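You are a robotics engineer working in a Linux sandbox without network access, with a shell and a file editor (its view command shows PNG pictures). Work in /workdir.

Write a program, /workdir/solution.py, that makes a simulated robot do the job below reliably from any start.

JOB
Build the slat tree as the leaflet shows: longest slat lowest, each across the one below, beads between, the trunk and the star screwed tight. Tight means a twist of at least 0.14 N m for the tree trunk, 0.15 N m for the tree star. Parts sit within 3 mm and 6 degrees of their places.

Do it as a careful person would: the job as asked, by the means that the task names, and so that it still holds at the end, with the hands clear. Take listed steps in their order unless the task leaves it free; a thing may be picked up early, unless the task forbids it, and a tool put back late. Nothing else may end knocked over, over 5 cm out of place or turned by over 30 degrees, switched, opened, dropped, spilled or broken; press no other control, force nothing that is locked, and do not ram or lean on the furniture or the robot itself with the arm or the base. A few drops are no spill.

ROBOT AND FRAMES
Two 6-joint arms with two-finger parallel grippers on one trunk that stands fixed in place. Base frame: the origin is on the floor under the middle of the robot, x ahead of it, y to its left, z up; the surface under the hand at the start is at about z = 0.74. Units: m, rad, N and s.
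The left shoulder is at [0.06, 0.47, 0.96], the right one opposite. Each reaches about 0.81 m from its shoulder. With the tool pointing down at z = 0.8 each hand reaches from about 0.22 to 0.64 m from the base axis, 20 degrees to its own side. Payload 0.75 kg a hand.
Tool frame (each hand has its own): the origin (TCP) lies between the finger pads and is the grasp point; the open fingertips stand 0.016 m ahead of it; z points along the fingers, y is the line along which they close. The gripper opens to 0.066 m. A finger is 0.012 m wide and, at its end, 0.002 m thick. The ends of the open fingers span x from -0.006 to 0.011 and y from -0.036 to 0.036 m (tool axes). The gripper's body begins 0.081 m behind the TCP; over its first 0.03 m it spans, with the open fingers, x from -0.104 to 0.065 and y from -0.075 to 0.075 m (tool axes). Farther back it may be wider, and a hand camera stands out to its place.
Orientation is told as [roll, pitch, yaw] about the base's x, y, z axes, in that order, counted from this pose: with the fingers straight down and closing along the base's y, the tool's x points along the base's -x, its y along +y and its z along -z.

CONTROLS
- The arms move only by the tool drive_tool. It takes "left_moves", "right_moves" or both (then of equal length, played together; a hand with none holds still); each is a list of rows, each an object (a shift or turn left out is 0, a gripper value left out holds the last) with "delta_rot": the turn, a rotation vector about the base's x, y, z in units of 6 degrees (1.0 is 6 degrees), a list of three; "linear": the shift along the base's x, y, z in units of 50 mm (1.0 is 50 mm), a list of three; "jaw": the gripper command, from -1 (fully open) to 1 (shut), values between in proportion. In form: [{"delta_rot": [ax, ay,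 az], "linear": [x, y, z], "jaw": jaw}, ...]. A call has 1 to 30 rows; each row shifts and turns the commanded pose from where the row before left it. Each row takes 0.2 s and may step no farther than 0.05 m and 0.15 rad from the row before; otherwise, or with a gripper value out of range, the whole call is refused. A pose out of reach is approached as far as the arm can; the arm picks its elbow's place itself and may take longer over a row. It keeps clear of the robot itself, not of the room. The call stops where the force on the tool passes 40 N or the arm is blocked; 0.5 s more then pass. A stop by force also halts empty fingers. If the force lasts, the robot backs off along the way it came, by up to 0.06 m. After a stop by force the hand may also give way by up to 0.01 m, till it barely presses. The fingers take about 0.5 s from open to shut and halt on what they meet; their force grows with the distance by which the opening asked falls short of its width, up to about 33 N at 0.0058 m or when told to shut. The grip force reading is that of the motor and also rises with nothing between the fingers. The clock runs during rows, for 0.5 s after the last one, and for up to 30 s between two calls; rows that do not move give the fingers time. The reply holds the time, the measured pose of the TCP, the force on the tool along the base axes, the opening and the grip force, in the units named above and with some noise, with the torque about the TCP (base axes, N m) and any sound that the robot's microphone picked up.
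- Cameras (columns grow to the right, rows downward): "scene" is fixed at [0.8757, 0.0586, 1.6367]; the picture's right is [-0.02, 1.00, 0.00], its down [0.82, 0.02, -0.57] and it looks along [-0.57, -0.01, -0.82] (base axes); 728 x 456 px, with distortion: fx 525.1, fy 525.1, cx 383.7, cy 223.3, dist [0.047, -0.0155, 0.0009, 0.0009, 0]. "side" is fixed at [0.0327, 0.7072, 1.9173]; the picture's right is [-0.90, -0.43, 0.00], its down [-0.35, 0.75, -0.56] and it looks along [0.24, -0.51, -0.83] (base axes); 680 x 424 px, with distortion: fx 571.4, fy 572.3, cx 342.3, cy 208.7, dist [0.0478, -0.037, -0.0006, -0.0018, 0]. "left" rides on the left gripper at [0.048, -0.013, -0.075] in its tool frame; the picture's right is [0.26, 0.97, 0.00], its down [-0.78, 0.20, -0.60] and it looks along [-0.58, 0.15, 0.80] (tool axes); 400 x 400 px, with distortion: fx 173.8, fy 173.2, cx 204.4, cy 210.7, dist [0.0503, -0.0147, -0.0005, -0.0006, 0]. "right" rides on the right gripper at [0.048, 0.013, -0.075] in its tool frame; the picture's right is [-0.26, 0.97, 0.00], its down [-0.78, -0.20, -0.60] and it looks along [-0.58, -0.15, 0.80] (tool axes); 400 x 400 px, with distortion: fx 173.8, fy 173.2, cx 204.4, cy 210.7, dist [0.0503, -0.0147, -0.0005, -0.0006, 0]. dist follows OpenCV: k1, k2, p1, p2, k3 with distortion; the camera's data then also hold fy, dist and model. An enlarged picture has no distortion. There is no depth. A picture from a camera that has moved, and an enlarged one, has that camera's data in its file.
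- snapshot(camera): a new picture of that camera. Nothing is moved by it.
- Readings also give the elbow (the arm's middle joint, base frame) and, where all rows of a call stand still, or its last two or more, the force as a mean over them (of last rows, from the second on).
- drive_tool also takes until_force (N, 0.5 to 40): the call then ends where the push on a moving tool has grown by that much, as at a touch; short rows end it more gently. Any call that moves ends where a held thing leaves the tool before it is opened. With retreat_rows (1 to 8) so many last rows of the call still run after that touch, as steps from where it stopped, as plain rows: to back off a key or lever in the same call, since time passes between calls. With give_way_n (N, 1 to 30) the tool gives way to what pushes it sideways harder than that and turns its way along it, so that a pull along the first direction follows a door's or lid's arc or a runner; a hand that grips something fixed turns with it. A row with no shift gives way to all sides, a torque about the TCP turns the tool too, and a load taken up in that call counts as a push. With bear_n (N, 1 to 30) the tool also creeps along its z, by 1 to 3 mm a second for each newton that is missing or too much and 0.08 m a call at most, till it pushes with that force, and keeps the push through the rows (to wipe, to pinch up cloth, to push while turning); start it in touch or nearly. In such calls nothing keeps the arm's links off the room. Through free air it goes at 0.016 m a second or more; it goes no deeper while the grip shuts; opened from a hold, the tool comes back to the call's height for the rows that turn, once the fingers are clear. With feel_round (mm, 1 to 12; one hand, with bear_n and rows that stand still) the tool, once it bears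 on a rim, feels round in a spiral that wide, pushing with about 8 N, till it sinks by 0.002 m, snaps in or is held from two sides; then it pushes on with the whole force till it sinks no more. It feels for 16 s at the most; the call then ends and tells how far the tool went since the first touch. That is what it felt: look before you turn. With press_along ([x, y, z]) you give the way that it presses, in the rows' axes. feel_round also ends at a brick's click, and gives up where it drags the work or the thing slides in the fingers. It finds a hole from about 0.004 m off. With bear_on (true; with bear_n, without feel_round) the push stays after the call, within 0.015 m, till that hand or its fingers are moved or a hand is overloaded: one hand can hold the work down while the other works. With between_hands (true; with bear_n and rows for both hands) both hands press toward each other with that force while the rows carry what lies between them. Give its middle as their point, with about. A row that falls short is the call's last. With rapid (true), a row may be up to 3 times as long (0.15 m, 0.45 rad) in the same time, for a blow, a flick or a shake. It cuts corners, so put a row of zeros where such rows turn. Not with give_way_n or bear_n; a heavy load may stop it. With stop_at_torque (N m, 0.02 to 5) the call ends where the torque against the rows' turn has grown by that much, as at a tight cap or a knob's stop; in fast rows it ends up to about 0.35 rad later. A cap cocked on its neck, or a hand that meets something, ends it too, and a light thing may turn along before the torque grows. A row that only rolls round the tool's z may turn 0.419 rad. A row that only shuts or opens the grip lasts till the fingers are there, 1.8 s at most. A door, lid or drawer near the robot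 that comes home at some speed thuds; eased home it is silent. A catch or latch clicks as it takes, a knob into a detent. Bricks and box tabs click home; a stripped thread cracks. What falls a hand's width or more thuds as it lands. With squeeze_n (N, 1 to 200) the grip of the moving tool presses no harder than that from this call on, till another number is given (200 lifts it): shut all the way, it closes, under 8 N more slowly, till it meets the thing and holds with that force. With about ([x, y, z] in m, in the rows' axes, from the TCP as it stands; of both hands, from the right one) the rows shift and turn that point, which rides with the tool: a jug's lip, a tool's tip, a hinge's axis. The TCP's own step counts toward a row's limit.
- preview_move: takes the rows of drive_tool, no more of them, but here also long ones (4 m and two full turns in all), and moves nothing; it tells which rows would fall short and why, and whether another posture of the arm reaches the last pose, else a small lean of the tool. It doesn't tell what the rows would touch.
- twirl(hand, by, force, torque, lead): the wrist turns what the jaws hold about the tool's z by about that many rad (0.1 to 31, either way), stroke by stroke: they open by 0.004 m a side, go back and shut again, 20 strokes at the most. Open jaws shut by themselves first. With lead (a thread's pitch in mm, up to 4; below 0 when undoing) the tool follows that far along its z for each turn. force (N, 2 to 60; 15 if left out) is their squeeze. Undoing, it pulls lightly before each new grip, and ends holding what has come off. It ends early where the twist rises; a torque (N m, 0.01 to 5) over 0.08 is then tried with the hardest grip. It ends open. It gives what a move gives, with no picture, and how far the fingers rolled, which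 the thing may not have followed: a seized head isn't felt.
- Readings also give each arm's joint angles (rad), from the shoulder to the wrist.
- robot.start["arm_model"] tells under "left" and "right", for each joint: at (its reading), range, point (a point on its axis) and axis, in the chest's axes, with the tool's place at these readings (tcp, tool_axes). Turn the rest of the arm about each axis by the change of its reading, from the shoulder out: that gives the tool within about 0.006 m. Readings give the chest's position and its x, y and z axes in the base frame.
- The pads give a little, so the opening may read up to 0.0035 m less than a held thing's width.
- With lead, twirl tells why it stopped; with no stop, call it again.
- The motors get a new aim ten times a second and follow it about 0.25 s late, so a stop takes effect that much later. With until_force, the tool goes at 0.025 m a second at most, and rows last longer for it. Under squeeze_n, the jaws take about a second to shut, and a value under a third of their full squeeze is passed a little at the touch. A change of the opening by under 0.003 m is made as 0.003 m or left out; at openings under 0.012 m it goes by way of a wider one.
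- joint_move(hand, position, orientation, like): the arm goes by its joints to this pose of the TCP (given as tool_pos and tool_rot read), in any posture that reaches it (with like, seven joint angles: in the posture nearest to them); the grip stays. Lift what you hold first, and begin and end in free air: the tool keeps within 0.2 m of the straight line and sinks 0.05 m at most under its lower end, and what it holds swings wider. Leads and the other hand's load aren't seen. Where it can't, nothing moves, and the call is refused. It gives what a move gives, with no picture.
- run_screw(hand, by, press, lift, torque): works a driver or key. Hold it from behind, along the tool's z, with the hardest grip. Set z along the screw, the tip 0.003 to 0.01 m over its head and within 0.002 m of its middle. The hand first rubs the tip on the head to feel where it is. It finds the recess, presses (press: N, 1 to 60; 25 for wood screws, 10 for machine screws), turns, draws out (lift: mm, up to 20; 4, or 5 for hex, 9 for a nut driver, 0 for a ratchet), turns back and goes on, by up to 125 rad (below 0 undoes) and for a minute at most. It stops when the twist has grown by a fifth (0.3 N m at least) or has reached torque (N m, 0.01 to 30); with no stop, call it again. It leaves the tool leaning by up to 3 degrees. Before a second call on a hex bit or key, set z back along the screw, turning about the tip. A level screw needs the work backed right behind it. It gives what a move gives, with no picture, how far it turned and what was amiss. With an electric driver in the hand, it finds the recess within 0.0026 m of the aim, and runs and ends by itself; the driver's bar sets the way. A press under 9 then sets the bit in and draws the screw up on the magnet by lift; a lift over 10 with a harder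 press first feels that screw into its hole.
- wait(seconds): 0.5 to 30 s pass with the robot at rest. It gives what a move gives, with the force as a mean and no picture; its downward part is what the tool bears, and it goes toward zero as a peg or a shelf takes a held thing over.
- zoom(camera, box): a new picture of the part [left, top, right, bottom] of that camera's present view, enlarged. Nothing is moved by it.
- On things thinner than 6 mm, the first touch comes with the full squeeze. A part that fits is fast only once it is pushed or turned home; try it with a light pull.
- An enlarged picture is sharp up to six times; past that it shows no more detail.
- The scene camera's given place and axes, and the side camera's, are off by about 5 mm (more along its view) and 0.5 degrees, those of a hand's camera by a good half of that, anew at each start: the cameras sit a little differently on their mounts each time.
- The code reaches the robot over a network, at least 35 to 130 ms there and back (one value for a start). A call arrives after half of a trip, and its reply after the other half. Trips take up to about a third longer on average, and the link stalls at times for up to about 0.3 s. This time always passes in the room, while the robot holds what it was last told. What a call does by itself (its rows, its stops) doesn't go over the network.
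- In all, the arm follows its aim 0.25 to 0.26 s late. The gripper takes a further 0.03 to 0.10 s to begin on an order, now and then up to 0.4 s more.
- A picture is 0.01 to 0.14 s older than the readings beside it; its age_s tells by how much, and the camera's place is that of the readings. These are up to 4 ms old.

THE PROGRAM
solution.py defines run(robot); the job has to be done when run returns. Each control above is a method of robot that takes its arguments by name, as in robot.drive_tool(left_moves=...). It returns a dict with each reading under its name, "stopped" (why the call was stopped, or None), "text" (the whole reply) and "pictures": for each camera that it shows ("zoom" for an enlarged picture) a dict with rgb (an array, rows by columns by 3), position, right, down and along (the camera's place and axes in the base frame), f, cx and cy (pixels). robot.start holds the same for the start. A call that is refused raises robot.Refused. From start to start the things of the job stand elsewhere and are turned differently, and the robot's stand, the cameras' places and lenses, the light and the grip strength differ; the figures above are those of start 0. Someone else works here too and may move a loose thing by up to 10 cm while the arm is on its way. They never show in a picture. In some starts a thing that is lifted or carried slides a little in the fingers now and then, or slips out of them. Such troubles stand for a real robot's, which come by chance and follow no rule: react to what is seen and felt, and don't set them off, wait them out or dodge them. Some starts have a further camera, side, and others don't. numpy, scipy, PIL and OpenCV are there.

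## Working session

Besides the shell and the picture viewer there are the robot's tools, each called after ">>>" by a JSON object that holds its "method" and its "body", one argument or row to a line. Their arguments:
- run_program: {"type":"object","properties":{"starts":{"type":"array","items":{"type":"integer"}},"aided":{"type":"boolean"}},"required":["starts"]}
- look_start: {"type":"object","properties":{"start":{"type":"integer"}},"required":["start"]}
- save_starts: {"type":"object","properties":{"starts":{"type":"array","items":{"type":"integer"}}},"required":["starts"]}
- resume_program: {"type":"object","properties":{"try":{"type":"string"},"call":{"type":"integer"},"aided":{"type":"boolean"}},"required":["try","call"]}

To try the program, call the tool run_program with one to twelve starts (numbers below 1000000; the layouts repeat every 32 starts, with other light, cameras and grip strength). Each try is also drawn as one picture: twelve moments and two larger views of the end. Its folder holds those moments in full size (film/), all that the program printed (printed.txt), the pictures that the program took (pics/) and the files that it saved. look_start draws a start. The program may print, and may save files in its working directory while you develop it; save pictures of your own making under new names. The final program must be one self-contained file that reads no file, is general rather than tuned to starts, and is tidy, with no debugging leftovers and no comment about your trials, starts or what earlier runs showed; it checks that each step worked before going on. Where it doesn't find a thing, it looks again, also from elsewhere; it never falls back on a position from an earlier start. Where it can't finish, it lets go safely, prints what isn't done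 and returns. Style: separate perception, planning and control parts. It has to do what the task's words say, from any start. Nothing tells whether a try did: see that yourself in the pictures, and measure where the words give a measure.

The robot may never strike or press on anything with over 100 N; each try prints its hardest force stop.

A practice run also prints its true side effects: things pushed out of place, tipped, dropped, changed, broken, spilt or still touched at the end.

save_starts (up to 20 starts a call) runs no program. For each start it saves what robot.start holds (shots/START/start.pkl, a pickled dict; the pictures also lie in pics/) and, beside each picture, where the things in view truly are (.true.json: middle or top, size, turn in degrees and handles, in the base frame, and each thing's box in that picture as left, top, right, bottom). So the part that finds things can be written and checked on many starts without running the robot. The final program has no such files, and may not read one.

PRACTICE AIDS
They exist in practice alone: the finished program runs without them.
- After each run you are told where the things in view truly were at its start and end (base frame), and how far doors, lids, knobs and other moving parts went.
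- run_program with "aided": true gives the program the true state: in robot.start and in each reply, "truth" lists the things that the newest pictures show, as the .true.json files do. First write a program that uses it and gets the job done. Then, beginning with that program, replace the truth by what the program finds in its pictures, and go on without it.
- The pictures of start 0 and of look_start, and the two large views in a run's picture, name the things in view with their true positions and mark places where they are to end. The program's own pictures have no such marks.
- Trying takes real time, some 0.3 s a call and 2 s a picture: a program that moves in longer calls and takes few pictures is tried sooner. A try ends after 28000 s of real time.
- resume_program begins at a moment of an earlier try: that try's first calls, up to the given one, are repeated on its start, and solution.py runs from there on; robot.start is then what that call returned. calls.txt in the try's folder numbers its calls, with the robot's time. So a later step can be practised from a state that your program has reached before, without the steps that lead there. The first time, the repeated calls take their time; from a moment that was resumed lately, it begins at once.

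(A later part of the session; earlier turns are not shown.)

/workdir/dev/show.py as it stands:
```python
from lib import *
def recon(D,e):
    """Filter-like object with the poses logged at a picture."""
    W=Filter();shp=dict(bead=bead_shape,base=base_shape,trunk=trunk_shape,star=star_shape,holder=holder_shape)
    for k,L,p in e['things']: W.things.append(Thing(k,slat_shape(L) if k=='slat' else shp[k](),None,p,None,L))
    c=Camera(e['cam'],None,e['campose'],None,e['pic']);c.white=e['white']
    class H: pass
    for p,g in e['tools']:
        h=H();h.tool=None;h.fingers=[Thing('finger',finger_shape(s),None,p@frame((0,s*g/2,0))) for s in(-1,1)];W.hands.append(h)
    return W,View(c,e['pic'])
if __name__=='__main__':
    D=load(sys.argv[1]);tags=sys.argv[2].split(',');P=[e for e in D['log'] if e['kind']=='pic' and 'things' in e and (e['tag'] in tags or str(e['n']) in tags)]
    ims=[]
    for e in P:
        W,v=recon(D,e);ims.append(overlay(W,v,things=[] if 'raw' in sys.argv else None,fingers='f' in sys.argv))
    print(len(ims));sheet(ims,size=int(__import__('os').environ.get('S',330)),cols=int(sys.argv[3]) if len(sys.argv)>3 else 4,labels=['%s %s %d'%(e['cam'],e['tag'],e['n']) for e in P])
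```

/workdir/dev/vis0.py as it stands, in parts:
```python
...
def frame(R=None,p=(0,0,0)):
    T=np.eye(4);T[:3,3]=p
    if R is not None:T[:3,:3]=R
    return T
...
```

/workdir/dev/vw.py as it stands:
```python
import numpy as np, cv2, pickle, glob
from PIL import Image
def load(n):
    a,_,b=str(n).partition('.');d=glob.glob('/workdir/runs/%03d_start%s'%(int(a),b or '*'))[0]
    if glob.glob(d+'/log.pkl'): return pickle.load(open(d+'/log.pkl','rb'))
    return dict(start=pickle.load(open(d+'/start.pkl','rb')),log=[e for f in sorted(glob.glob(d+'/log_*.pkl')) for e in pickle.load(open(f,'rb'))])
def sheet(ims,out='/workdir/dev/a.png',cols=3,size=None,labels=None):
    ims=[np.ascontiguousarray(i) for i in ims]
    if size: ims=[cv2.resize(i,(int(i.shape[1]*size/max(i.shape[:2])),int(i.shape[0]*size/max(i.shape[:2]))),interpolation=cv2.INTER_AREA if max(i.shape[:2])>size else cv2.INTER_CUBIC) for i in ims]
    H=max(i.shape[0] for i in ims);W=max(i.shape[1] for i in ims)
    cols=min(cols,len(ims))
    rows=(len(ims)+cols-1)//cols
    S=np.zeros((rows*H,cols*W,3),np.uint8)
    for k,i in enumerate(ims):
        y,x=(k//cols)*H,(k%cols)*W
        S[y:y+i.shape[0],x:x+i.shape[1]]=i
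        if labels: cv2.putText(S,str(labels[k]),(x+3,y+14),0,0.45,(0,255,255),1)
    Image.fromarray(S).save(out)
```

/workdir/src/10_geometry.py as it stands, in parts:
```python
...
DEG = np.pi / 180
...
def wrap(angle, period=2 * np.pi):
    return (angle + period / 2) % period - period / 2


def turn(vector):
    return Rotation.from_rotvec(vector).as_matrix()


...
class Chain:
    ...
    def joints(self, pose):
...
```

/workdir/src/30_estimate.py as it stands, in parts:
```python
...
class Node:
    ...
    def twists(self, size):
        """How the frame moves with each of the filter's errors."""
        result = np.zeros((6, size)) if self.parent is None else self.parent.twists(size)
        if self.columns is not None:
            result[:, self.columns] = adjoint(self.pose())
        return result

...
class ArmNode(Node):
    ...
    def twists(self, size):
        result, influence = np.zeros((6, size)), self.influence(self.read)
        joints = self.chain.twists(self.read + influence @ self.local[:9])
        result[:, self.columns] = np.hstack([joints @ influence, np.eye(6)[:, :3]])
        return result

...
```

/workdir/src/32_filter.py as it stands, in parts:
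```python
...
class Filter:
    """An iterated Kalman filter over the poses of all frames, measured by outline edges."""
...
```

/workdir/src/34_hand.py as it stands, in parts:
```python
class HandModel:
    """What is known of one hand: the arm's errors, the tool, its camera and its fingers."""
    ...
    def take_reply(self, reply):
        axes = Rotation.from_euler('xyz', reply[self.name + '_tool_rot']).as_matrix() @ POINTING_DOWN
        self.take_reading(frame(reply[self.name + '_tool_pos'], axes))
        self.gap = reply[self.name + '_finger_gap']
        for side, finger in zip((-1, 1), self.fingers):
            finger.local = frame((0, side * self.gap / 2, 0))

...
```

```bash
cd /workdir/dev; python - <<'E'
from lib import *
np.set_printoptions(precision=1)
for run,a,b in(('22.33',164,190),('22.41',205,222)):
  for e in load(run)['log']:
    if e['kind']=='move' and a<e['n']<b and 'right_moves' in e['args']:
        r=e['r'];m=e['args']['right_moves']
        print(e['n'],len(m),'cmd',np.sum([x.get('linear',[0,0,0]) for x in m],0)*50,'p',np.array(r['right_tool_pos'])*1000,'rp',np.array(r['right_tool_rot'][:2])/DEG,'q6 %.2f'%r['right_joint angles'][6],'gap %.1f'%(r['right_finger_gap']*1000),r['right_finger_force'],'F',r['right_contact_force'],r['right_ft_torque'][2],(r['stopped'] or '')[-90:-50])
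E
grep -c "left the tool" ../runs/022*/trace.txt | tr '\n' ' '; S=400 python show.py 22.33 173,174,183,184,205,206 6
```

```text
165 7 cmd [  0.   0. -12.] p [317.9 -28.9 921.2] rp [-1.   1.2] q6 -2.52 gap 4.8 20.6 F [3.4, 3.4, 11.5] 0.01 
166 5 cmd [ 0.   0.  -6.1] p [318.5 -28.5 917.8] rp [-1.1  1.5] q6 -2.52 gap 4.8 21.5 F [1.2, 1.1, 11.5] 0.01 
167 4 cmd [ 0.   0.  -3.4] p [318.8 -28.4 915.3] rp [-1.1  1.5] q6 -2.52 gap 4.8 20.5 F [0.5, -0.1, 12.3] 0.03 
168 30 cmd [0 0 0] p [317.1 -29.3 907.3] rp [ 1.3 -1.1] q6 0.71 gap 4.8 21.1 F [-0.8, -2.6, 5.7] 0.04 
169 18 cmd [0. 0. 0.] p [317.1 -29.  906.9] rp [0.8 1.4] q6 2.54 gap 4.8 20.9 F [-3.2, -7.6, 1.6] -0.01 
170 4 cmd [ 4.  -0.7  9.5] p [317.  -30.6 907. ] rp [0.2 0.3] q6 2.54 gap 4.8 21.3 F [-5.1, -8.2, -0.7] 0.01 
171 1 cmd [0 0 0] p [317.5 -29.9 907. ] rp [0.3 0.5] q6 2.54 gap 17.8 0.0 F [3.9, 6.3, 2.5] 0.0 
172 14 cmd [0. 0. 0.] p [318.5 -31.  909.9] rp [-0.3  0.1] q6 -2.55 gap 17.8 0.1 F [-1.5, -2.7, 0.8] -0.01 
175 10 cmd [-2.7  1.9 17.9] p [315.4 -30.3 919.3] rp [ 0.1 -0.5] q6 -2.54 gap 17.8 0.0 F [-2.2, -4.4, -3.4] -0.01 
176 1 cmd [0 0 0] p [315.6 -30.5 919.7] rp [ 0.2 -0.5] q6 -2.54 gap 4.8 20.5 F [-1.0, -2.4, -0.7] -0.01 
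177 7 cmd [  0.   0. -12.] p [316.6 -28.4 919.5] rp [-0.3  0.3] q6 -2.54 gap 4.8 20.4 F [4.0, 5.6, 10.0] -0.01 
178 30 cmd [0 0 0] p [318.9 -29.8 917.7] rp [ 0.4 -0.4] q6 0.70 gap 4.8 21.2 F [-0.8, -3.2, 2.3] 0.03 
179 18 cmd [0. 0. 0.] p [318.2 -30.6 917.2] rp [0.2 0.3] q6 2.54 gap 4.6 20.7 F [-4.5, -9.6, 0.8] 0.04 
180 5 cmd [ 1.2  2.  11.8] p [317.6 -31.1 918.3] rp [-0.5 -0.7] q6 2.54 gap 4.8 21.1 F [-7.2, -12.1, -5.8] 0.05 
181 1 cmd [0 0 0] p [317.5 -29.9 919.2] rp [-0.5 -0.4] q6 2.54 gap 17.8 0.0 F [-1.4, -2.5, -2.9] 0.03 
182 14 cmd [0. 0. 0.] p [316.6 -27.1 922.2] rp [-0.1 -0.3] q6 -2.55 gap 17.8 0.0 F [1.9, 1.5, -0.7] -0.02 
185 5 cmd [ 3.6 -4.3  4.7] p [320.8 -30.3 922.5] rp [-0.1 -0.4] q6 -2.56 gap 17.8 0.0 F [3.9, 5.8, -1.9] 0.0 
186 1 cmd [0 0 0] p [320.3 -29.9 922.6] rp [-0.1 -0.4] q6 -2.56 gap 4.8 20.8 F [2.5, 5.3, -0.3] -0.01 
187 7 cmd [  0.   0. -12.] p [322.8 -28.6 921.8] rp [-0.7  0.5] q6 -2.56 gap 3.3 21.3 F [6.0, 9.7, 6.9] -0.03 
188 30 cmd [0 0 0] p [320.2 -30.1 919.1] rp [ 0.2 -0.5] q6 -0.45 gap 0.0 16.7 F [2.7, 4.9, 2.8] 0.01  20 (right hand): the held thing left th
206 5 cmd [2.5 2.7 4.5] p [399.6 -92.5 932.2] rp [-2.4 -2.9] q6 -2.54 gap 17.8 0.1 F [-9.5, -8.7, -3.5] -0.01 
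207 1 cmd [0 0 0] p [399.7 -92.2 932.2] rp [-2.3 -2.9] q6 -2.54 gap 4.6 33.3 F [-9.1, -9.1, -0.1] -0.08 
208 7 cmd [  0.   0. -12.] p [402.  -90.1 932.6] rp [-2.9 -1.9] q6 -2.55 gap 4.6 32.7 F [2.2, 1.6, 16.3] 0.03 
209 30 cmd [0 0 0] p [401.7 -89.5 930.8] rp [3.3 2. ] q6 0.69 gap 4.6 33.0 F [2.6, 1.8, 16.1] 0.06 
210 18 cmd [0. 0. 0.] p [400.9 -90.8 929.4] rp [-2.7  2. ] q6 2.54 gap 4.6 33.2 F [-3.7, -3.3, 11.3] 0.03 
211 5 cmd [ 2.2  2.3 12.5] p [401.  -90.5 929.6] rp [-3.4  1.1] q6 2.55 gap 4.6 33.1 F [-10.3, -10.0, 0.5] 0.03 
212 1 cmd [0 0 0] p [401.6 -89.8 930.5] rp [-3.3  1.2] q6 2.55 gap 17.8 0.0 F [-6.4, -6.1, -0.7] 0.0 
213 14 cmd [0. 0. 0.] p [403.2 -90.2 931.8] rp [-2.3 -3. ] q6 -2.54 gap 17.8 0.0 F [-8.3, -8.4, -1.0] 0.0 
216 3 cmd [-1.4 -1.5 -0.1] p [403.2 -90.1 931.7] rp [-2.3 -3. ] q6 -2.55 gap 17.8 0.0 F [3.2, 1.7, 2.6] 0.02 
217 1 cmd [0 0 0] p [403.8 -91.  931.5] rp [-2.2 -2.9] q6 -2.55 gap 4.3 33.5 F [4.0, 1.9, 2.8] -0.01 
218 7 cmd [  0.   0. -12.] p [408.7 -91.2 928.9] rp [-2.9 -1.6] q6 -2.56 gap 0.8 32.9 F [5.6, 2.7, 7.4] 0.02 
219 30 cmd [0 0 0] p [396.6 -85.7 923. ] rp [3.  2.8] q6 0.70 gap 0.0 25.9 F [-3.0, -1.0, 2.2] -0.06 
220 18 cmd [0. 0. 0.] p [400.8 -88.4 920.5] rp [-1.1  3.6] q6 1.83 gap 0.0 25.5 F [2.1, 1.8, 0.7] 0.04  11 (right hand): the held thing left th
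../runs/022_start32/trace.txt:0 ../runs/022_start33/trace.txt:2 ../runs/022_start35/trace.txt:0 ../runs/022_start36/trace.txt:0 ../runs/022_start37/trace.txt:2 ../runs/022_start38/trace.txt:0 ../runs/022_start39/trace.txt:0 ../runs/022_start40/trace.txt:0 ../runs/022_start41/trace.txt:1 ../runs/022_start42/trace.txt:0 ../runs/022_start43/trace.txt:1 ../runs/022_start44/trace.txt:1 6
```

View /workdir/dev/a.png

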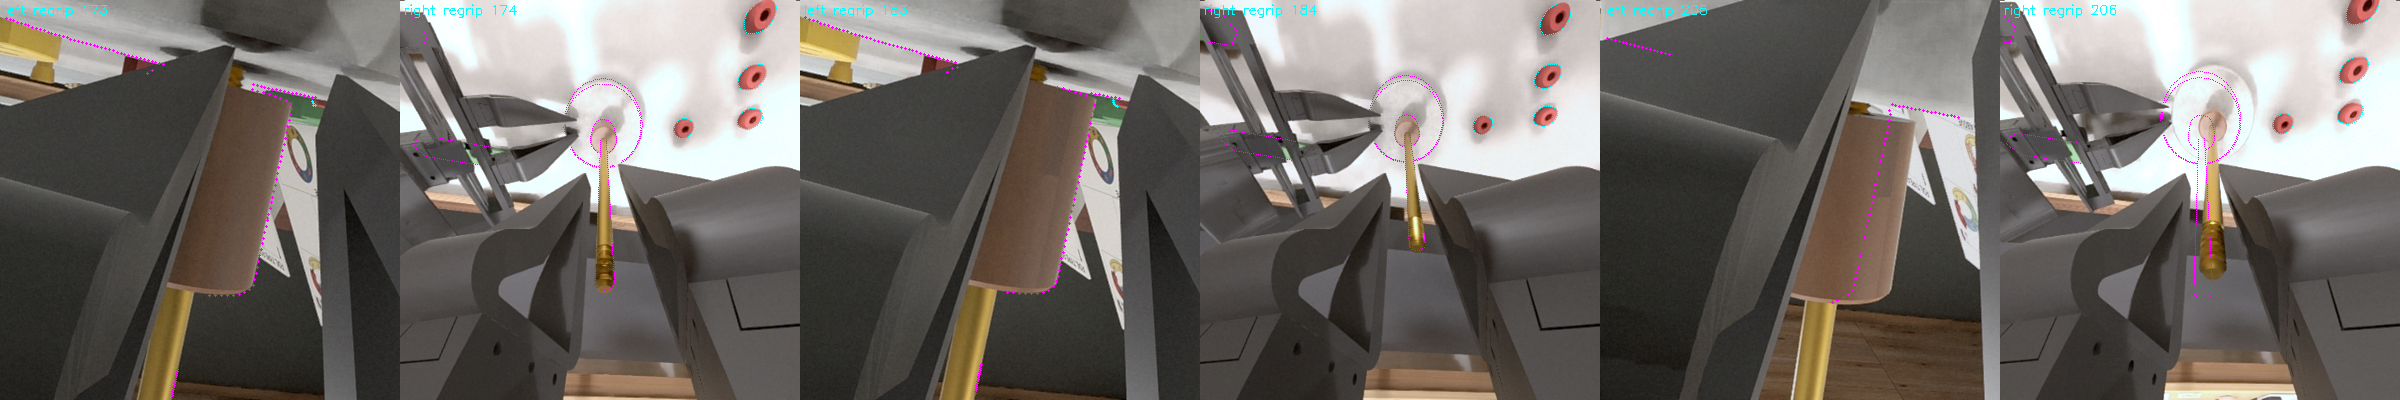

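```bash
cd /workdir/dev; cat > k1.py <<'E'
from lib import *
np.set_printoptions(precision=2)
def data(run):
    D=load(run);W=Filter();H={n:HandModel(W,n,D['start']) for n in('left','right')};out=[]
    def state(h,r):
        h.take_reply(r);q=h.arm.read;J=h.chain.twists(q);F=np.array(r[h.name+'_contact_force']);T=np.array(r[h.name+'_ft_torque'])+np.cross(h.reading[:3,3],F)
        return q.copy(),J.T@np.r_[F,T],h.reading.copy()
    last={n:state(h,D['start']) for n,h in H.items()};cmd={n:last[n][2].copy() for n in H}
    for e in D['log']:
        if e['kind']!='move': continue
        for n,h in H.items():
            s=state(h,e['r']);m=e['args'].get(n+'_moves',[]);c0=cmd[n].copy()
            for x in m: cmd[n]=frame(cmd[n][:3,3]+.05*np.array(x.get('linear',[0,0,0])),turn(6*DEG*np.array(x.get('delta_rot',[0,0,0])))@cmd[n][:3,:3])
            if e['r']['stopped']: cmd[n]=s[2].copy()
            elif m: out.append(dict(n=e['n'],hand=n,tag=e['tag'],q=s[0],tau=s[1],dq=s[0]-last[n][0],dtau=s[1]-last[n][1],qc=h.chain.joints(cmd[n]),dqc=h.chain.joints(cmd[n])-h.chain.joints(c0),rows=len(m),gap=h.gap))
            last[n]=s
    return out
if __name__=='__main__':
  for run in sys.argv[1:]:
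    O=data(run);pickle.dump(O,open('/tmp/k_%s.pkl'%run,'wb'))
    for hand in('left','right'):
        S=[o for o in O if o['hand']==hand and np.abs(o['dqc']).max()<.1];x=np.array([o['dq']-o['dqc'] for o in S]);y=np.array([o['dtau'] for o in S])
        K=(x*y).sum(0)/(x*x).sum(0);res=(y-K*x).std(0)
        S=[o for o in O if o['hand']==hand];e=np.array([wrap(o['q']-o['qc'])-o['tau']/K for o in S])*1000
        print(run,hand[0],'K',K.round(1),'res',res,'sag',np.median(e,0).round(),'iqr',(np.percentile(e,90,0)-np.percentile(e,10,0)).round())
E
python k1.py 22.32 22.33 22.36 22.38 22.41
```

```text
22.32 l K [ 47.2 108.8 143.9  11.1  30.8   1.1] res [0.59 1.03 1.21 0.21 0.9  0.04] sag [  4.   8. -10.  -7.  28.   4.] iqr [ 34.  42.  48.  68. 124. 100.]
22.32 r K [ 51.1 225.6 217.2   4.  -27.    4.4] res [0.35 1.57 1.62 0.15 0.94 0.04] sag [-3. 10. -7.  0. 20. -9.] iqr [ 21.  52.  64.  97. 154.  41.]
22.33 l K [ 16.7 147.  204.5  26.5  -4.6   1.3] res [1.02 1.46 1.31 0.35 1.37 0.04] sag [ -6.  17. -25.   4.  -5.  -0.] iqr [124.  46.  65.  58. 822. 106.]
22.33 r K [ 40.4 184.6 249.2   2.3 -80.9   2.7] res [0.38 1.59 1.45 0.16 1.   0.04] sag [ -2.   9. -20.  -3.  48.   0.] iqr [ 24.  47.  62. 170.  75.  54.]
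22.36 l K [ 20.4 151.7 294.4  18.7 -58.6  -0.8] res [0.6  1.87 1.41 0.28 1.29 0.04] sag [  4.  16. -20.  -3.  33.  -6.] iqr [63. 47. 53. 66. 70. 96.]
22.36 r K [ 32.7 214.1 256.8   1.4 -53.    4.2] res [0.41 1.68 1.46 0.17 0.95 0.04] sag [ -6.  13. -23.  -3.  31. -14.] iqr [ 28.  51.  65. 290.  83.  34.]
22.38 l K [17.1  1.7  0.2  5.3 -1.5  0.1] res [0.72 1.65 2.   0.26 1.28 0.03] sag [  17.  121. 4333.   -0. -207.   64.] iqr [  223.  2286. 26620.   154.  2432.   680.]
22.38 r K [ 39.8 188.8 254.4  12.2 -74.1   3.8] res [0.35 1.92 1.43 0.16 1.04 0.04] sag [-1.  7. -6.  2. 29.  4.] iqr [25. 50. 50. 43. 65. 30.]
22.41 l K [ 57.8 105.1 232.1  17.    7.8  -2.7] res [0.47 1.76 1.62 0.22 1.32 0.05] sag [ -1.   9. -38.   1.  13.   6.] iqr [ 25.  63.  68.  60. 493.  64.]
22.41 r K [ 48.6 170.2 241.8   2.5 -53.    2.8] res [0.4  1.82 1.68 0.15 1.17 0.04] sag [ -6.  12. -32.  11.  42.  -9.] iqr [ 24.  58.  79. 170.  89.  64.]
```

```bash
cd /workdir/dev; cat > k2.py <<'E'
from lib import *
np.set_printoptions(precision=2)
def data(run):
    D=load(run);W=Filter();H={n:HandModel(W,n,D['start']) for n in('left','right')};out=[]
    def state(h,r):
        h.take_reply(r);q=h.arm.read;J=h.chain.twists(q);p=h.reading[:3,3];J[:3]+=np.cross(J[3:].T,p).T
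        return q.copy(),np.r_[r[h.name+'_contact_force'],r[h.name+'_ft_torque']],h.reading.copy(),J
    last={n:state(h,D['start']) for n,h in H.items()};cmd={n:last[n][2].copy() for n in H}
    for e in D['log']:
        if e['kind']!='move': continue
        for n,h in H.items():
            s=state(h,e['r']);m=e['args'].get(n+'_moves',[]);c0=cmd[n].copy()
            for x in m: cmd[n]=frame(cmd[n][:3,3]+.05*np.array(x.get('linear',[0,0,0])),turn(6*DEG*np.array(x.get('delta_rot',[0,0,0])))@cmd[n][:3,:3])
            if e['r']['stopped']: cmd[n]=s[2].copy()
            elif m: out.append(dict(n=e['n'],hand=n,tag=e['tag'],q=s[0],w=s[1],J=s[3],dq=s[0]-last[n][0],dw=s[1]-last[n][1],qc=h.chain.joints(cmd[n]),dqc=h.chain.joints(cmd[n])-h.chain.joints(c0),rows=len(m),gap=h.gap))
            last[n]=s
    return out
if __name__=='__main__':
  for run in sys.argv[1:]:
    O=data(run)
    for hand in('left','right'):
        S=[o for o in O if o['hand']==hand and np.abs(o['dqc']).max()<.06 and np.abs(o['dq']-o['dqc']).max()<.06]
        A=np.array([np.linalg.inv(o['J'].T)*(o['dq']-o['dqc']) for o in S]);y=np.array([o['dw'] for o in S])
        for nm,sl in(('F',slice(0,3)),('T',slice(3,6))):
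            a=A[:,sl].reshape(-1,6);b=y[:,sl].ravel();K=np.linalg.lstsq(a,b,rcond=None)[0];print(run,hand[0],nm,K.round(1),'res %.2f of %.2f'%((a@K-b).std(),b.std()))
E
python k2.py 22.32 22.33 22.41
```

```text
22.32 l F [  51.4   83.8   80.8  -20.9 -101.9    4. ] res 2.31 of 3.10
22.32 l T [  8.4 -11.4   8.2   0.4   2.7   1. ] res 0.08 of 0.09
22.32 r F [ 65.2  26.5  55.2  28.9  51.6 -23.5] res 3.66 of 4.26
22.32 r T [ -0.9 -12.1   7.5   1.    4.1   1.7] res 0.11 of 0.14
22.33 l F [ 61.4  79.2  74.8 -64.2 -27.2  39.3] res 3.31 of 4.47
22.33 l T [ 14.6 -10.6   5.2   0.3   8.6   2.2] res 0.10 of 0.12
22.33 r F [ 38.8  42.9  89.  -55.7  55.    2.8] res 3.16 of 4.22
22.33 r T [  8.9 -12.3   5.   -0.2  11.6   1.5] res 0.11 of 0.14
22.41 l F [  64.2   71.1  108.9    4.4 -137.6   -4.5] res 2.97 of 4.48
22.41 l T [ 27.3 -11.2   4.9   2.9   8.9  -2.9] res 0.11 of 0.13
22.41 r F [ 66.   -0.4 106.2  39.5 -45.7 -20.2] res 3.41 of 4.56
22.41 r T [  8.9 -15.4  10.    0.9   1.2  -0.1] res 0.09 of 0.13
```

```bash
cd /workdir; ls; wc -l src/*; cat src/50_control* src/54_skills*
```

```text
dev
pics
runs
shots
solution.py
src
start0
   146 src/10_geometry.py
   129 src/20_shapes.py
   281 src/30_estimate.py
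   275 src/32_filter.py
    65 src/34_hand.py
   259 src/36_scene.py
   153 src/40_space.py
   284 src/42_plan.py
   156 src/50_control.py
   222 src/54_skills.py
   319 src/60_job.py
  2289 total


# ======================================================================================
# Control, 1: one arm
# ======================================================================================


class Setback(Exception):
    """Something didn't go as planned. The job looks again and repeats the step."""


def line(start, end, step):
    """Poses on the straight way between two, without the first, at most a step apart."""
    shift, rotation = end[:3, 3] - start[:3, 3], turn_vector(end[:3, :3] @ start[:3, :3].T)
    count = int(max(1, np.ceil(norm(shift) / step), np.ceil(norm(rotation) / (4 * step))))
    return [frame(start[:3, 3] + k / count * shift, turn(k / count * rotation) @ start[:3, :3]) for k in range(1, count + 1)]


def row(start, end):
    return {'linear': ((end[:3, 3] - start[:3, 3]) / (50 * MM)).tolist(),
            'delta_rot': (turn_vector(end[:3, :3] @ start[:3, :3].T) / (6 * DEG)).tolist()}


STILL = {'linear': [0.0, 0.0, 0.0]}


class Hand(HandModel):
    """Moves one arm. A joint that turns back is first led across the dead band of its friction."""

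    SAG = np.array([0, -15, -10, 0, 4, 0]) / 1000
    DRAG = np.array([2.2, 12, 9, 3.5, 5, 2]) / 1000

    def __init__(self, robot, world, name):
        super().__init__(world, name, robot.start)
        self.robot, self.sense = robot, np.zeros(6)
        self.aim = POINTING_DOWN        # the commanded axes
        self.lag = np.zeros(3)          # how far the command lies beyond what the tool presses on
        self.way_out, self.opening = [], FULL_GAP
        self.twist = 0.0

    def drive(self, rows, **options):
        """Plays rows, and tells whether they ended at a twist that was asked for."""
        for first in range(0, len(rows), 30):
            part = rows[first:first + 30]
            reply = self.robot.drive_tool(**{self.name + '_moves': part}, **options)
            for hand in self.world.hands:
                hand.take_reply(reply)
            self.twist = float(reply[self.name + '_ft_torque'][2])
            for step in part:
                self.aim = turn(6 * DEG * np.array(step.get('delta_rot', (0, 0, 0)))) @ self.aim
            for hand in self.world.hands if reply['stopped'] else ():       # a stop drops both hands' commands
                hand.sense, hand.aim, hand.lag = np.zeros(6), hand.reading[:3, :3], np.zeros(3)
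            load = self.load()
            if load and self.gap < 0.4 * HOLDS[load.kind][1]:
                self.world.forget(load)
                raise Setback(f'the {load.kind} slipped out of the {self.name} hand')
            if reply['stopped'] and 'stop_at_torque' in options:
                return True
            if reply['stopped']:
                raise Setback(f'the {self.name} hand was stopped: {reply["stopped"]}')
        return False

    def command(self, q=None):
        """The pose that has to be commanded for the joints to rest at some readings, or where they are."""
        return self.chain.pose((self.arm.read if q is None else q) + self.SAG + self.DRAG * self.sense)

    def follow(self, path):
        """Takes the joints through a list of readings."""
        rows, last, command = [], self.arm.read, self.command()
        for q in path:
            self.sense, last = np.clip(self.sense + (q - last) / 0.0005, -1, 1), q
            for pose in line(command, self.command(q), 0.036):
                rows.append(row(command, pose))
                command = pose
        self.drive(rows + [STILL] * 2)

    def slide(self, *poses, step=10 * MM):
        ends = (self.pose(),) + poses
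        self.follow([self.joints_for(pose) for a, b in zip(ends, poses) for pose in line(a, b, step)])

    def swing(self, stops):
        path = []
        for a, b in zip([self.arm.read] + stops, stops):
            count = int(np.ceil(np.abs((b - a) / [0.08, 0.08, 0.08, 0.12, 0.12, 0.12]).max())) + 2
            path += [a + (b - a) * (1 - np.cos(k / count * np.pi)) / 2 for k in range(1, count + 1)]
        self.follow(path)

    def nudge(self, shift, step=2.5 * MM):
        """A short straight shift. Only the waist is led, since the other joints keep their sense."""
        across = level(self.arm.read[0] + np.pi / 2)
        sideways, lead = shift @ across, np.zeros(3)
        if abs(sideways) < 0.3 * MM:
            shift = shift - sideways * across
        else:
            lead = (np.sign(sideways) - self.sense[0]) * self.DRAG[0] * self.distance(self.tool.place()) * across
            self.sense[0] = np.sign(sideways)
        count, before = int(np.ceil(norm(shift) / step + 1e-6)), self.arm.read
        self.drive([row(np.eye(4), frame(shift / count + (k == 0) * lead)) for k in range(count)] + [STILL] * 2)
        moved = self.arm.read - before
        self.sense[1:] = np.where(np.abs(moved) > 0.004, np.sign(moved), self.sense)[1:]

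    def miss(self, pose, point):
        """How far a point that rides with the tool is from where a pose of the tool would have it."""
        return carry(pose, point) - carry(self.pose(), point)

    def sink(self, pose, point=(0, 0, PAD)):
        """Nudges down to a pose, again where friction holds the arm short of its height."""
        for _ in range(3):
            self.nudge(self.miss(pose, point))
            if self.miss(pose, point)[2] > -1.5 * MM:
                break

    def press(self, shift):
        """Moves the command on against what the tool may touch; the soft joints make that a push."""
        before = self.tool.place()
        self.lag = self.lag + shift
        self.nudge(shift)
        self.lag = self.lag - (self.tool.place() - before)

    def bear(self, depth, slope=0.0):
        """Presses down, and by the slope forward, until the command lies about so far below the tool."""
        way = slope * unit(self.pose()[:3, 2] * (1, 1, 0)) - UP
        for _ in range(3):
            if depth + self.lag[2] > 3 * MM:
                self.press(min(depth + self.lag[2], 12 * MM) * way)

    def ease(self):
        lag, self.lag = self.lag, np.zeros(3)
        if norm(lag) > 2 * MM:
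            self.nudge(-lag, 5 * MM)

    def grip(self, gap):
        self.drive([{'jaw': float(np.clip(1 - 2 * gap / FULL_GAP, -1, 1))}])

    def holds(self, width):
        """Shuts the fingers and tells whether they met something of that width."""
        self.grip(0)
        return max(width - 5 * MM, 0.4 * width) < self.gap < width + 2.5 * MM

    def roll(self, angle, step=0.4, **options):
        """Turns the last joint alone; positive is clockwise as the hand sees it."""
        if norm(turn_vector(self.aim @ self.reading[:3, :3].T)) > 5 * DEG:
            self.aim = self.command()[:3, :3]
        count, before = int(np.ceil(abs(angle) / step)), self.arm.read[5]
        stopped = self.drive([{'delta_rot': (self.aim[:, 2] * angle / count / (6 * DEG)).tolist()}] * count + [STILL], **options)
        self.way_out = [pose @ frame(axes=turn_z(self.arm.read[5] - before)) for pose in self.way_out]
        return stopped

    def leave(self):
        """Lets go of all but a load, and backs out into free air by the way noted on coming in."""
        self.ease()
        if self.way_out:
            if not self.load() and self.gap < self.opening - 3 * MM:
                self.grip(self.opening)
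            way, self.way_out = self.way_out, []
            self.slide(*way)


# ======================================================================================
# Control, 2: skills, each guided and checked by the cameras
# ======================================================================================

IN_HAND = np.r_[np.array([1.2, 0.5, 1.0]) * MM, np.array([0.7, 2.0, 0.7]) * DEG]
SLID = np.r_[np.array([3, 0.3, 3]) * MM, np.array([0.5, 8.0, 0.5]) * DEG]
NUDGED = spread(5, 5)
ON_PIN = spread(0.3, 3, 1.5, 0.7)
HOLDING_DOWN = 24 * MM, -0.3
TIGHT = 0.25        # N m as read, which leaves room for the wrist's friction


class Skills:
    def __init__(self, scene, planner):
        self.scene, self.world, self.planner = scene, scene.world, planner

    def travel(self, hand, pose):
        hand.leave()
        goal = hand.joints_for(pose)
        if np.abs(goal - hand.arm.read).max() > 0.03:
            stops = Router(self.scene, hand, goal, TRAVEL_ROOM).route() or Router(self.scene, hand, goal, 7 * MM).route()
            if stops is None:
                raise Setback(f'the {hand.name} hand has no free way')
            hand.swing(stops)

    def make_way(self, body, poses, point):
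        """Sends the idle hand out of the way of a body's poses, to where it sees the point."""
        hand, other = body.hand, body.hand.other()
        if not other.way_out and not other.load():
            hand.leave()
            rivals = np.vstack([body.balls(q) for q in [hand.arm.read] + [hand.joints_for(pose) for pose in poses]])
            self.travel(other, self.planner.standby(other, point, rivals))

    def sight(self, hand, thing, point, radius=30 * MM):
        """Makes sure by the hand's own camera that a thing, or the whole that it is part of, is there."""
        while isinstance(thing.parent, Thing):
            thing = thing.parent
        slacks = {thing: SLID if thing.parent else NUDGED}
        seen = self.scene.measure(self.scene.snapshot(hand.name), slacks)
        if radius or not seen & set(self.world.family(thing)):
            seen |= self.scene.measure(self.scene.close_up(hand.name, point(), radius or 50 * MM), slacks)
        if not seen & set(self.world.family(thing)):
            thing.credit = 0
            raise Setback(f'the {thing.kind} is not where it was')

    def approach(self, grasp):
        """Brings the open fingers round a thing."""
        hand, thing = grasp.hand, grasp.thing
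        hand.leave()
        hand.grip(grasp.opening)
        self.travel(hand, grasp.pose(grasp.hover))
        self.sight(hand, thing, lambda: carry(grasp.pose(), (0, 0, PAD)), 30 * MM * (thing.kind in ('base', 'trunk')))
        hand.way_out, hand.opening = [grasp.pose(grasp.hover)], grasp.opening
        hand.slide(grasp.pose(max(grasp.hover - 15 * MM, 20 * MM)), grasp.pose(20 * MM), step=6 * MM)
        self.sight(hand, thing, lambda: carry(grasp.pose(), (0, 0, PAD)), 0)
        for rise in (10 * MM, 4 * MM, 0):
            hand.sink(grasp.pose(rise))

    def pick(self, grasp):
        hand, thing = grasp.hand, grasp.thing
        self.approach(grasp)
        if not hand.holds(grasp.width):
            raise Setback(f'the fingers missed the {thing.kind}')
        error = hand.miss(grasp.pose(), (0, 0, PAD)) @ hand.pose()[:3, :3] * (1, 0, 1)
        self.world.reset(thing, shifted(grasp.grip, error), hand.tool, IN_HAND)
        lifts = [shifted(hand.pose(), rise * MM * UP) for rise in (45, 30, 18)]
        space = Space(self.scene, Body.of(hand))
        hand.way_out = [next((pose for pose in lifts if space.gaps(hand.joints_for(pose)).min() > 12 * MM),
                             lifts[-1 if thing.kind == 'slat' else 0])]
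        hand.leave()
        self.sight(hand, thing, thing.place, max(25 * MM, thing.length / 4, HOLDS[thing.kind][3] / 2))

    def carry_over(self, hand, target, aside=np.zeros(3)):
        """Brings a load over a target. Gives the tool's pose for each height, and the depth to be had."""
        load = hand.load()
        _, yaw, depth = self.planner.lowering(hand, load, load.local, target, hand.arm.read)
        if yaw is None:
            raise Setback(f'the {load.kind} cannot be brought down as it is held')

        def goal(rise):
            return target.pose(yaw, rise) @ inverse(load.local)

        pose = shifted(goal(HOVER), goal(0)[:3, :3] @ aside * (1, 1, 0))
        if Space(self.scene, Body.of(hand)).cost([goal(HOVER), pose]) == np.inf:
            pose = goal(HOVER)
        self.make_way(Body.of(hand), [pose, goal(0), goal(-depth)], target.point())
        self.travel(hand, pose)
        self.world.loosen(load, SLID / 6)
        hand.way_out, hand.opening = [goal(HOVER)], HOLDS[load.kind][0]
        return goal, depth

    def set_down(self, hand, target):
        load = hand.load()
        goal, _ = self.carry_over(hand, target)
        self.scene.measure(self.scene.snapshot(hand.name), {load: SLID})
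        hand.slide(goal(18 * MM), step=6 * MM)
        for rise in (8 * MM, 2 * MM):
            hand.sink(goal(rise), load.local[:3, 3])
        hand.press(-(load.place()[2] - TABLE_Z + 3 * MM) * UP)
        self.world.reset(load, resting(load.place(), heading(load.pose())), None, spread(2, 3, 0.1, 0.05))
        hand.grip(hand.opening)
        hand.way_out = [shifted(hand.pose(), (HOLDS[load.kind][3] - HOLDS[load.kind][2] + HOVER) * UP)]
        hand.leave()
        self.sight(hand, load, load.place, 0)

    def line_up(self, hand, goal, target, base):
        """Comes down to just over a pin while all cameras compare it with the load's hole."""
        load = hand.load()
        slacks, hole = {load: SLID, base: NUDGED}, lambda: load.local[:3, 3]
        hand.slide(goal(HOVER), goal(20 * MM), step=6 * MM)
        for rise, cameras in ((13, [hand.other().name, hand.name, 'scene']), (8, [hand.other().name]), (4, [])):
            hand.sink(goal(rise * MM), hole())
            for name in cameras:
                self.scene.watch(name, target.point() + rise * MM * UP, 30 * MM, slacks)
        for rise in (3 * MM, 2 * MM):
            if norm(hand.miss(goal(0), hole())[:2]) > 0.7 * MM:
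                hand.nudge(hand.miss(goal(rise), hole()))
        return norm(hand.miss(goal(0), hole())[:2]) < 1.3 * MM

    def thread(self, hand, target, base, entry):
        """Lowers a load's hole over a pin, by the entry at least, and on as far as the hand has room."""
        load = hand.load()
        goal, depth = self.carry_over(hand, target, np.array([-15, 22 * hand.side, 0]) * MM)
        self.world.loosen(base, spread(0.5))
        self.sight(hand, base, lambda: (target.point() + load.place()) / 2, 45 * MM)

        def sunk():
            return target.point()[2] - load.place()[2]

        for _ in range(4):
            if self.line_up(hand, goal, target, base):
                hand.press(-(4 * MM - sunk()) * UP)
                while sunk() < entry + 2 * MM and hand.lag[2] > -11 * MM:
                    hand.press(-3 * MM * UP)
                self.world.loosen(load, SLID / 3)
                self.world.loosen(base, spread(0.5))
                for name in (hand.other().name, hand.name):
                    self.scene.watch(name, target.point(), 30 * MM, {load: SLID, base: NUDGED})
                if sunk() > entry:
                    break
            hand.ease()
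        else:
            raise Setback(f'the {load.kind} does not go over its pin')
        while target.screwed and hand.lag[2] > -8 * MM and sunk() < 14 * MM:
            hand.press(-3 * MM * UP)
        while sunk() < depth - 3 * MM:
            before = sunk()
            hand.press(hand.miss(goal(-min(depth - 1 * MM, before + 20 * MM)), load.local[:3, 3]))
            if sunk() < before + 3 * MM:
                break

    def hold_down(self, hand, base, yaw, lean):
        """Presses the base on the table so that it cannot turn."""
        self.make_way(Body(hand, PRESS_GAP), press_approach(base, yaw, lean), base.place())
        hand.leave()
        hand.grip(PRESS_GAP)
        self.travel(hand, press_approach(base, yaw, lean)[0])
        self.sight(hand, base, lambda: base.above(STUD_TOP))
        poses = press_approach(base, yaw, lean)
        hand.way_out, hand.opening = poses[1::-1], 0
        hand.slide(poses[1])
        for pose in poses[2:]:
            hand.sink(pose)
        hand.bear(*HOLDING_DOWN)
        self.world.loosen(base, spread(1))
        self.world.loosen(hand.tool, spread(1, 0.3, 1, 0.3))
        self.sight(hand, base, lambda: base.above(STUD_TOP))
        if hand.lag[2] > -12 * MM:
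            raise Setback('the fingertips missed the base')

    def stroke(self, hand, part, end):
        """Turns a gripped part clockwise up to a reading of the wrist, and tells whether it came tight."""
        before, tight = hand.arm.read[5], False
        for _ in range(4):
            if tight or hand.arm.read[5] > end - 0.15:
                break
            hand.bear(12 * MM)      # the part sinks as it turns, and must not be pulled up by its base
            if hand.roll(end - hand.arm.read[5], 0.11, stop_at_torque=0.2) or hand.twist > 0.13:
                hand.other().bear(*HOLDING_DOWN)
                hand.bear(12 * MM)
                tight = any(hand.roll(0.04) or hand.twist >= TIGHT for _ in range(8))
        hand.ease()
        part.local = part.local @ frame(axes=turn_z(before - hand.arm.read[5]))
        return tight

    def regrip(self, grasp, base, period):
        """Opens, winds the wrist back and shuts on the same part again."""
        hand, part = grasp.hand, grasp.thing
        hand.grip(grasp.opening)
        if hand.arm.read[5] - period > -3:
            hand.roll(-period)
        self.world.loosen(base, spread(1.5, 3))
        self.world.loosen(part, spread(0.1, 3, 0.8, 0.3))
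        self.scene.watch(hand.other().name, part.above(20 * MM), 35 * MM, {base: NUDGED})
        self.sight(hand, base, part.place, 0)
        miss = part.above(carry(grasp.local, (0, 0, PAD))[2]) - carry(hand.pose(), (0, 0, PAD))
        if norm(miss[:2]) > 1 * MM or abs(miss[2]) > 3 * MM:
            hand.nudge(miss)
        if not hand.holds(grasp.width):
            raise Setback(f'the fingers missed the {part.kind}')

    def wrench(self, hand, base, yaw, lean, sweep):
        """One stroke on the trunk's collar, taken from the side. Gives the greatest twist."""
        hand.leave()
        hand.grip(42 * MM)
        self.travel(hand, collar_pose(base, yaw, lean, 0.07))
        self.sight(hand, base, lambda: base.above(BASE_HEIGHT + 20 * MM), 40 * MM)
        hand.way_out, hand.opening = [collar_pose(base, yaw, lean, 0.07)], 44 * MM
        hand.slide(collar_pose(base, yaw, lean, 0.022))
        hand.slide(collar_pose(base, yaw, lean), step=5 * MM)
        if not hand.holds(2 * COLLAR_RADIUS):
            raise Setback("the fingers missed the trunk's collar")
        twists = []
        for k in range(1, int(round(sweep / (6 * DEG))) + 1):
            hand.drive([{'delta_rot': [0, 0, -0.25]}] * 4 + [STILL] * 2)
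            hand.way_out = [collar_pose(base, yaw - k * 6 * DEG, lean, 0.07)]
            twists.append(hand.twist)
        hand.leave()
        self.world.loosen(base, spread(2))
        return float(np.mean(twists[-3:]))
```

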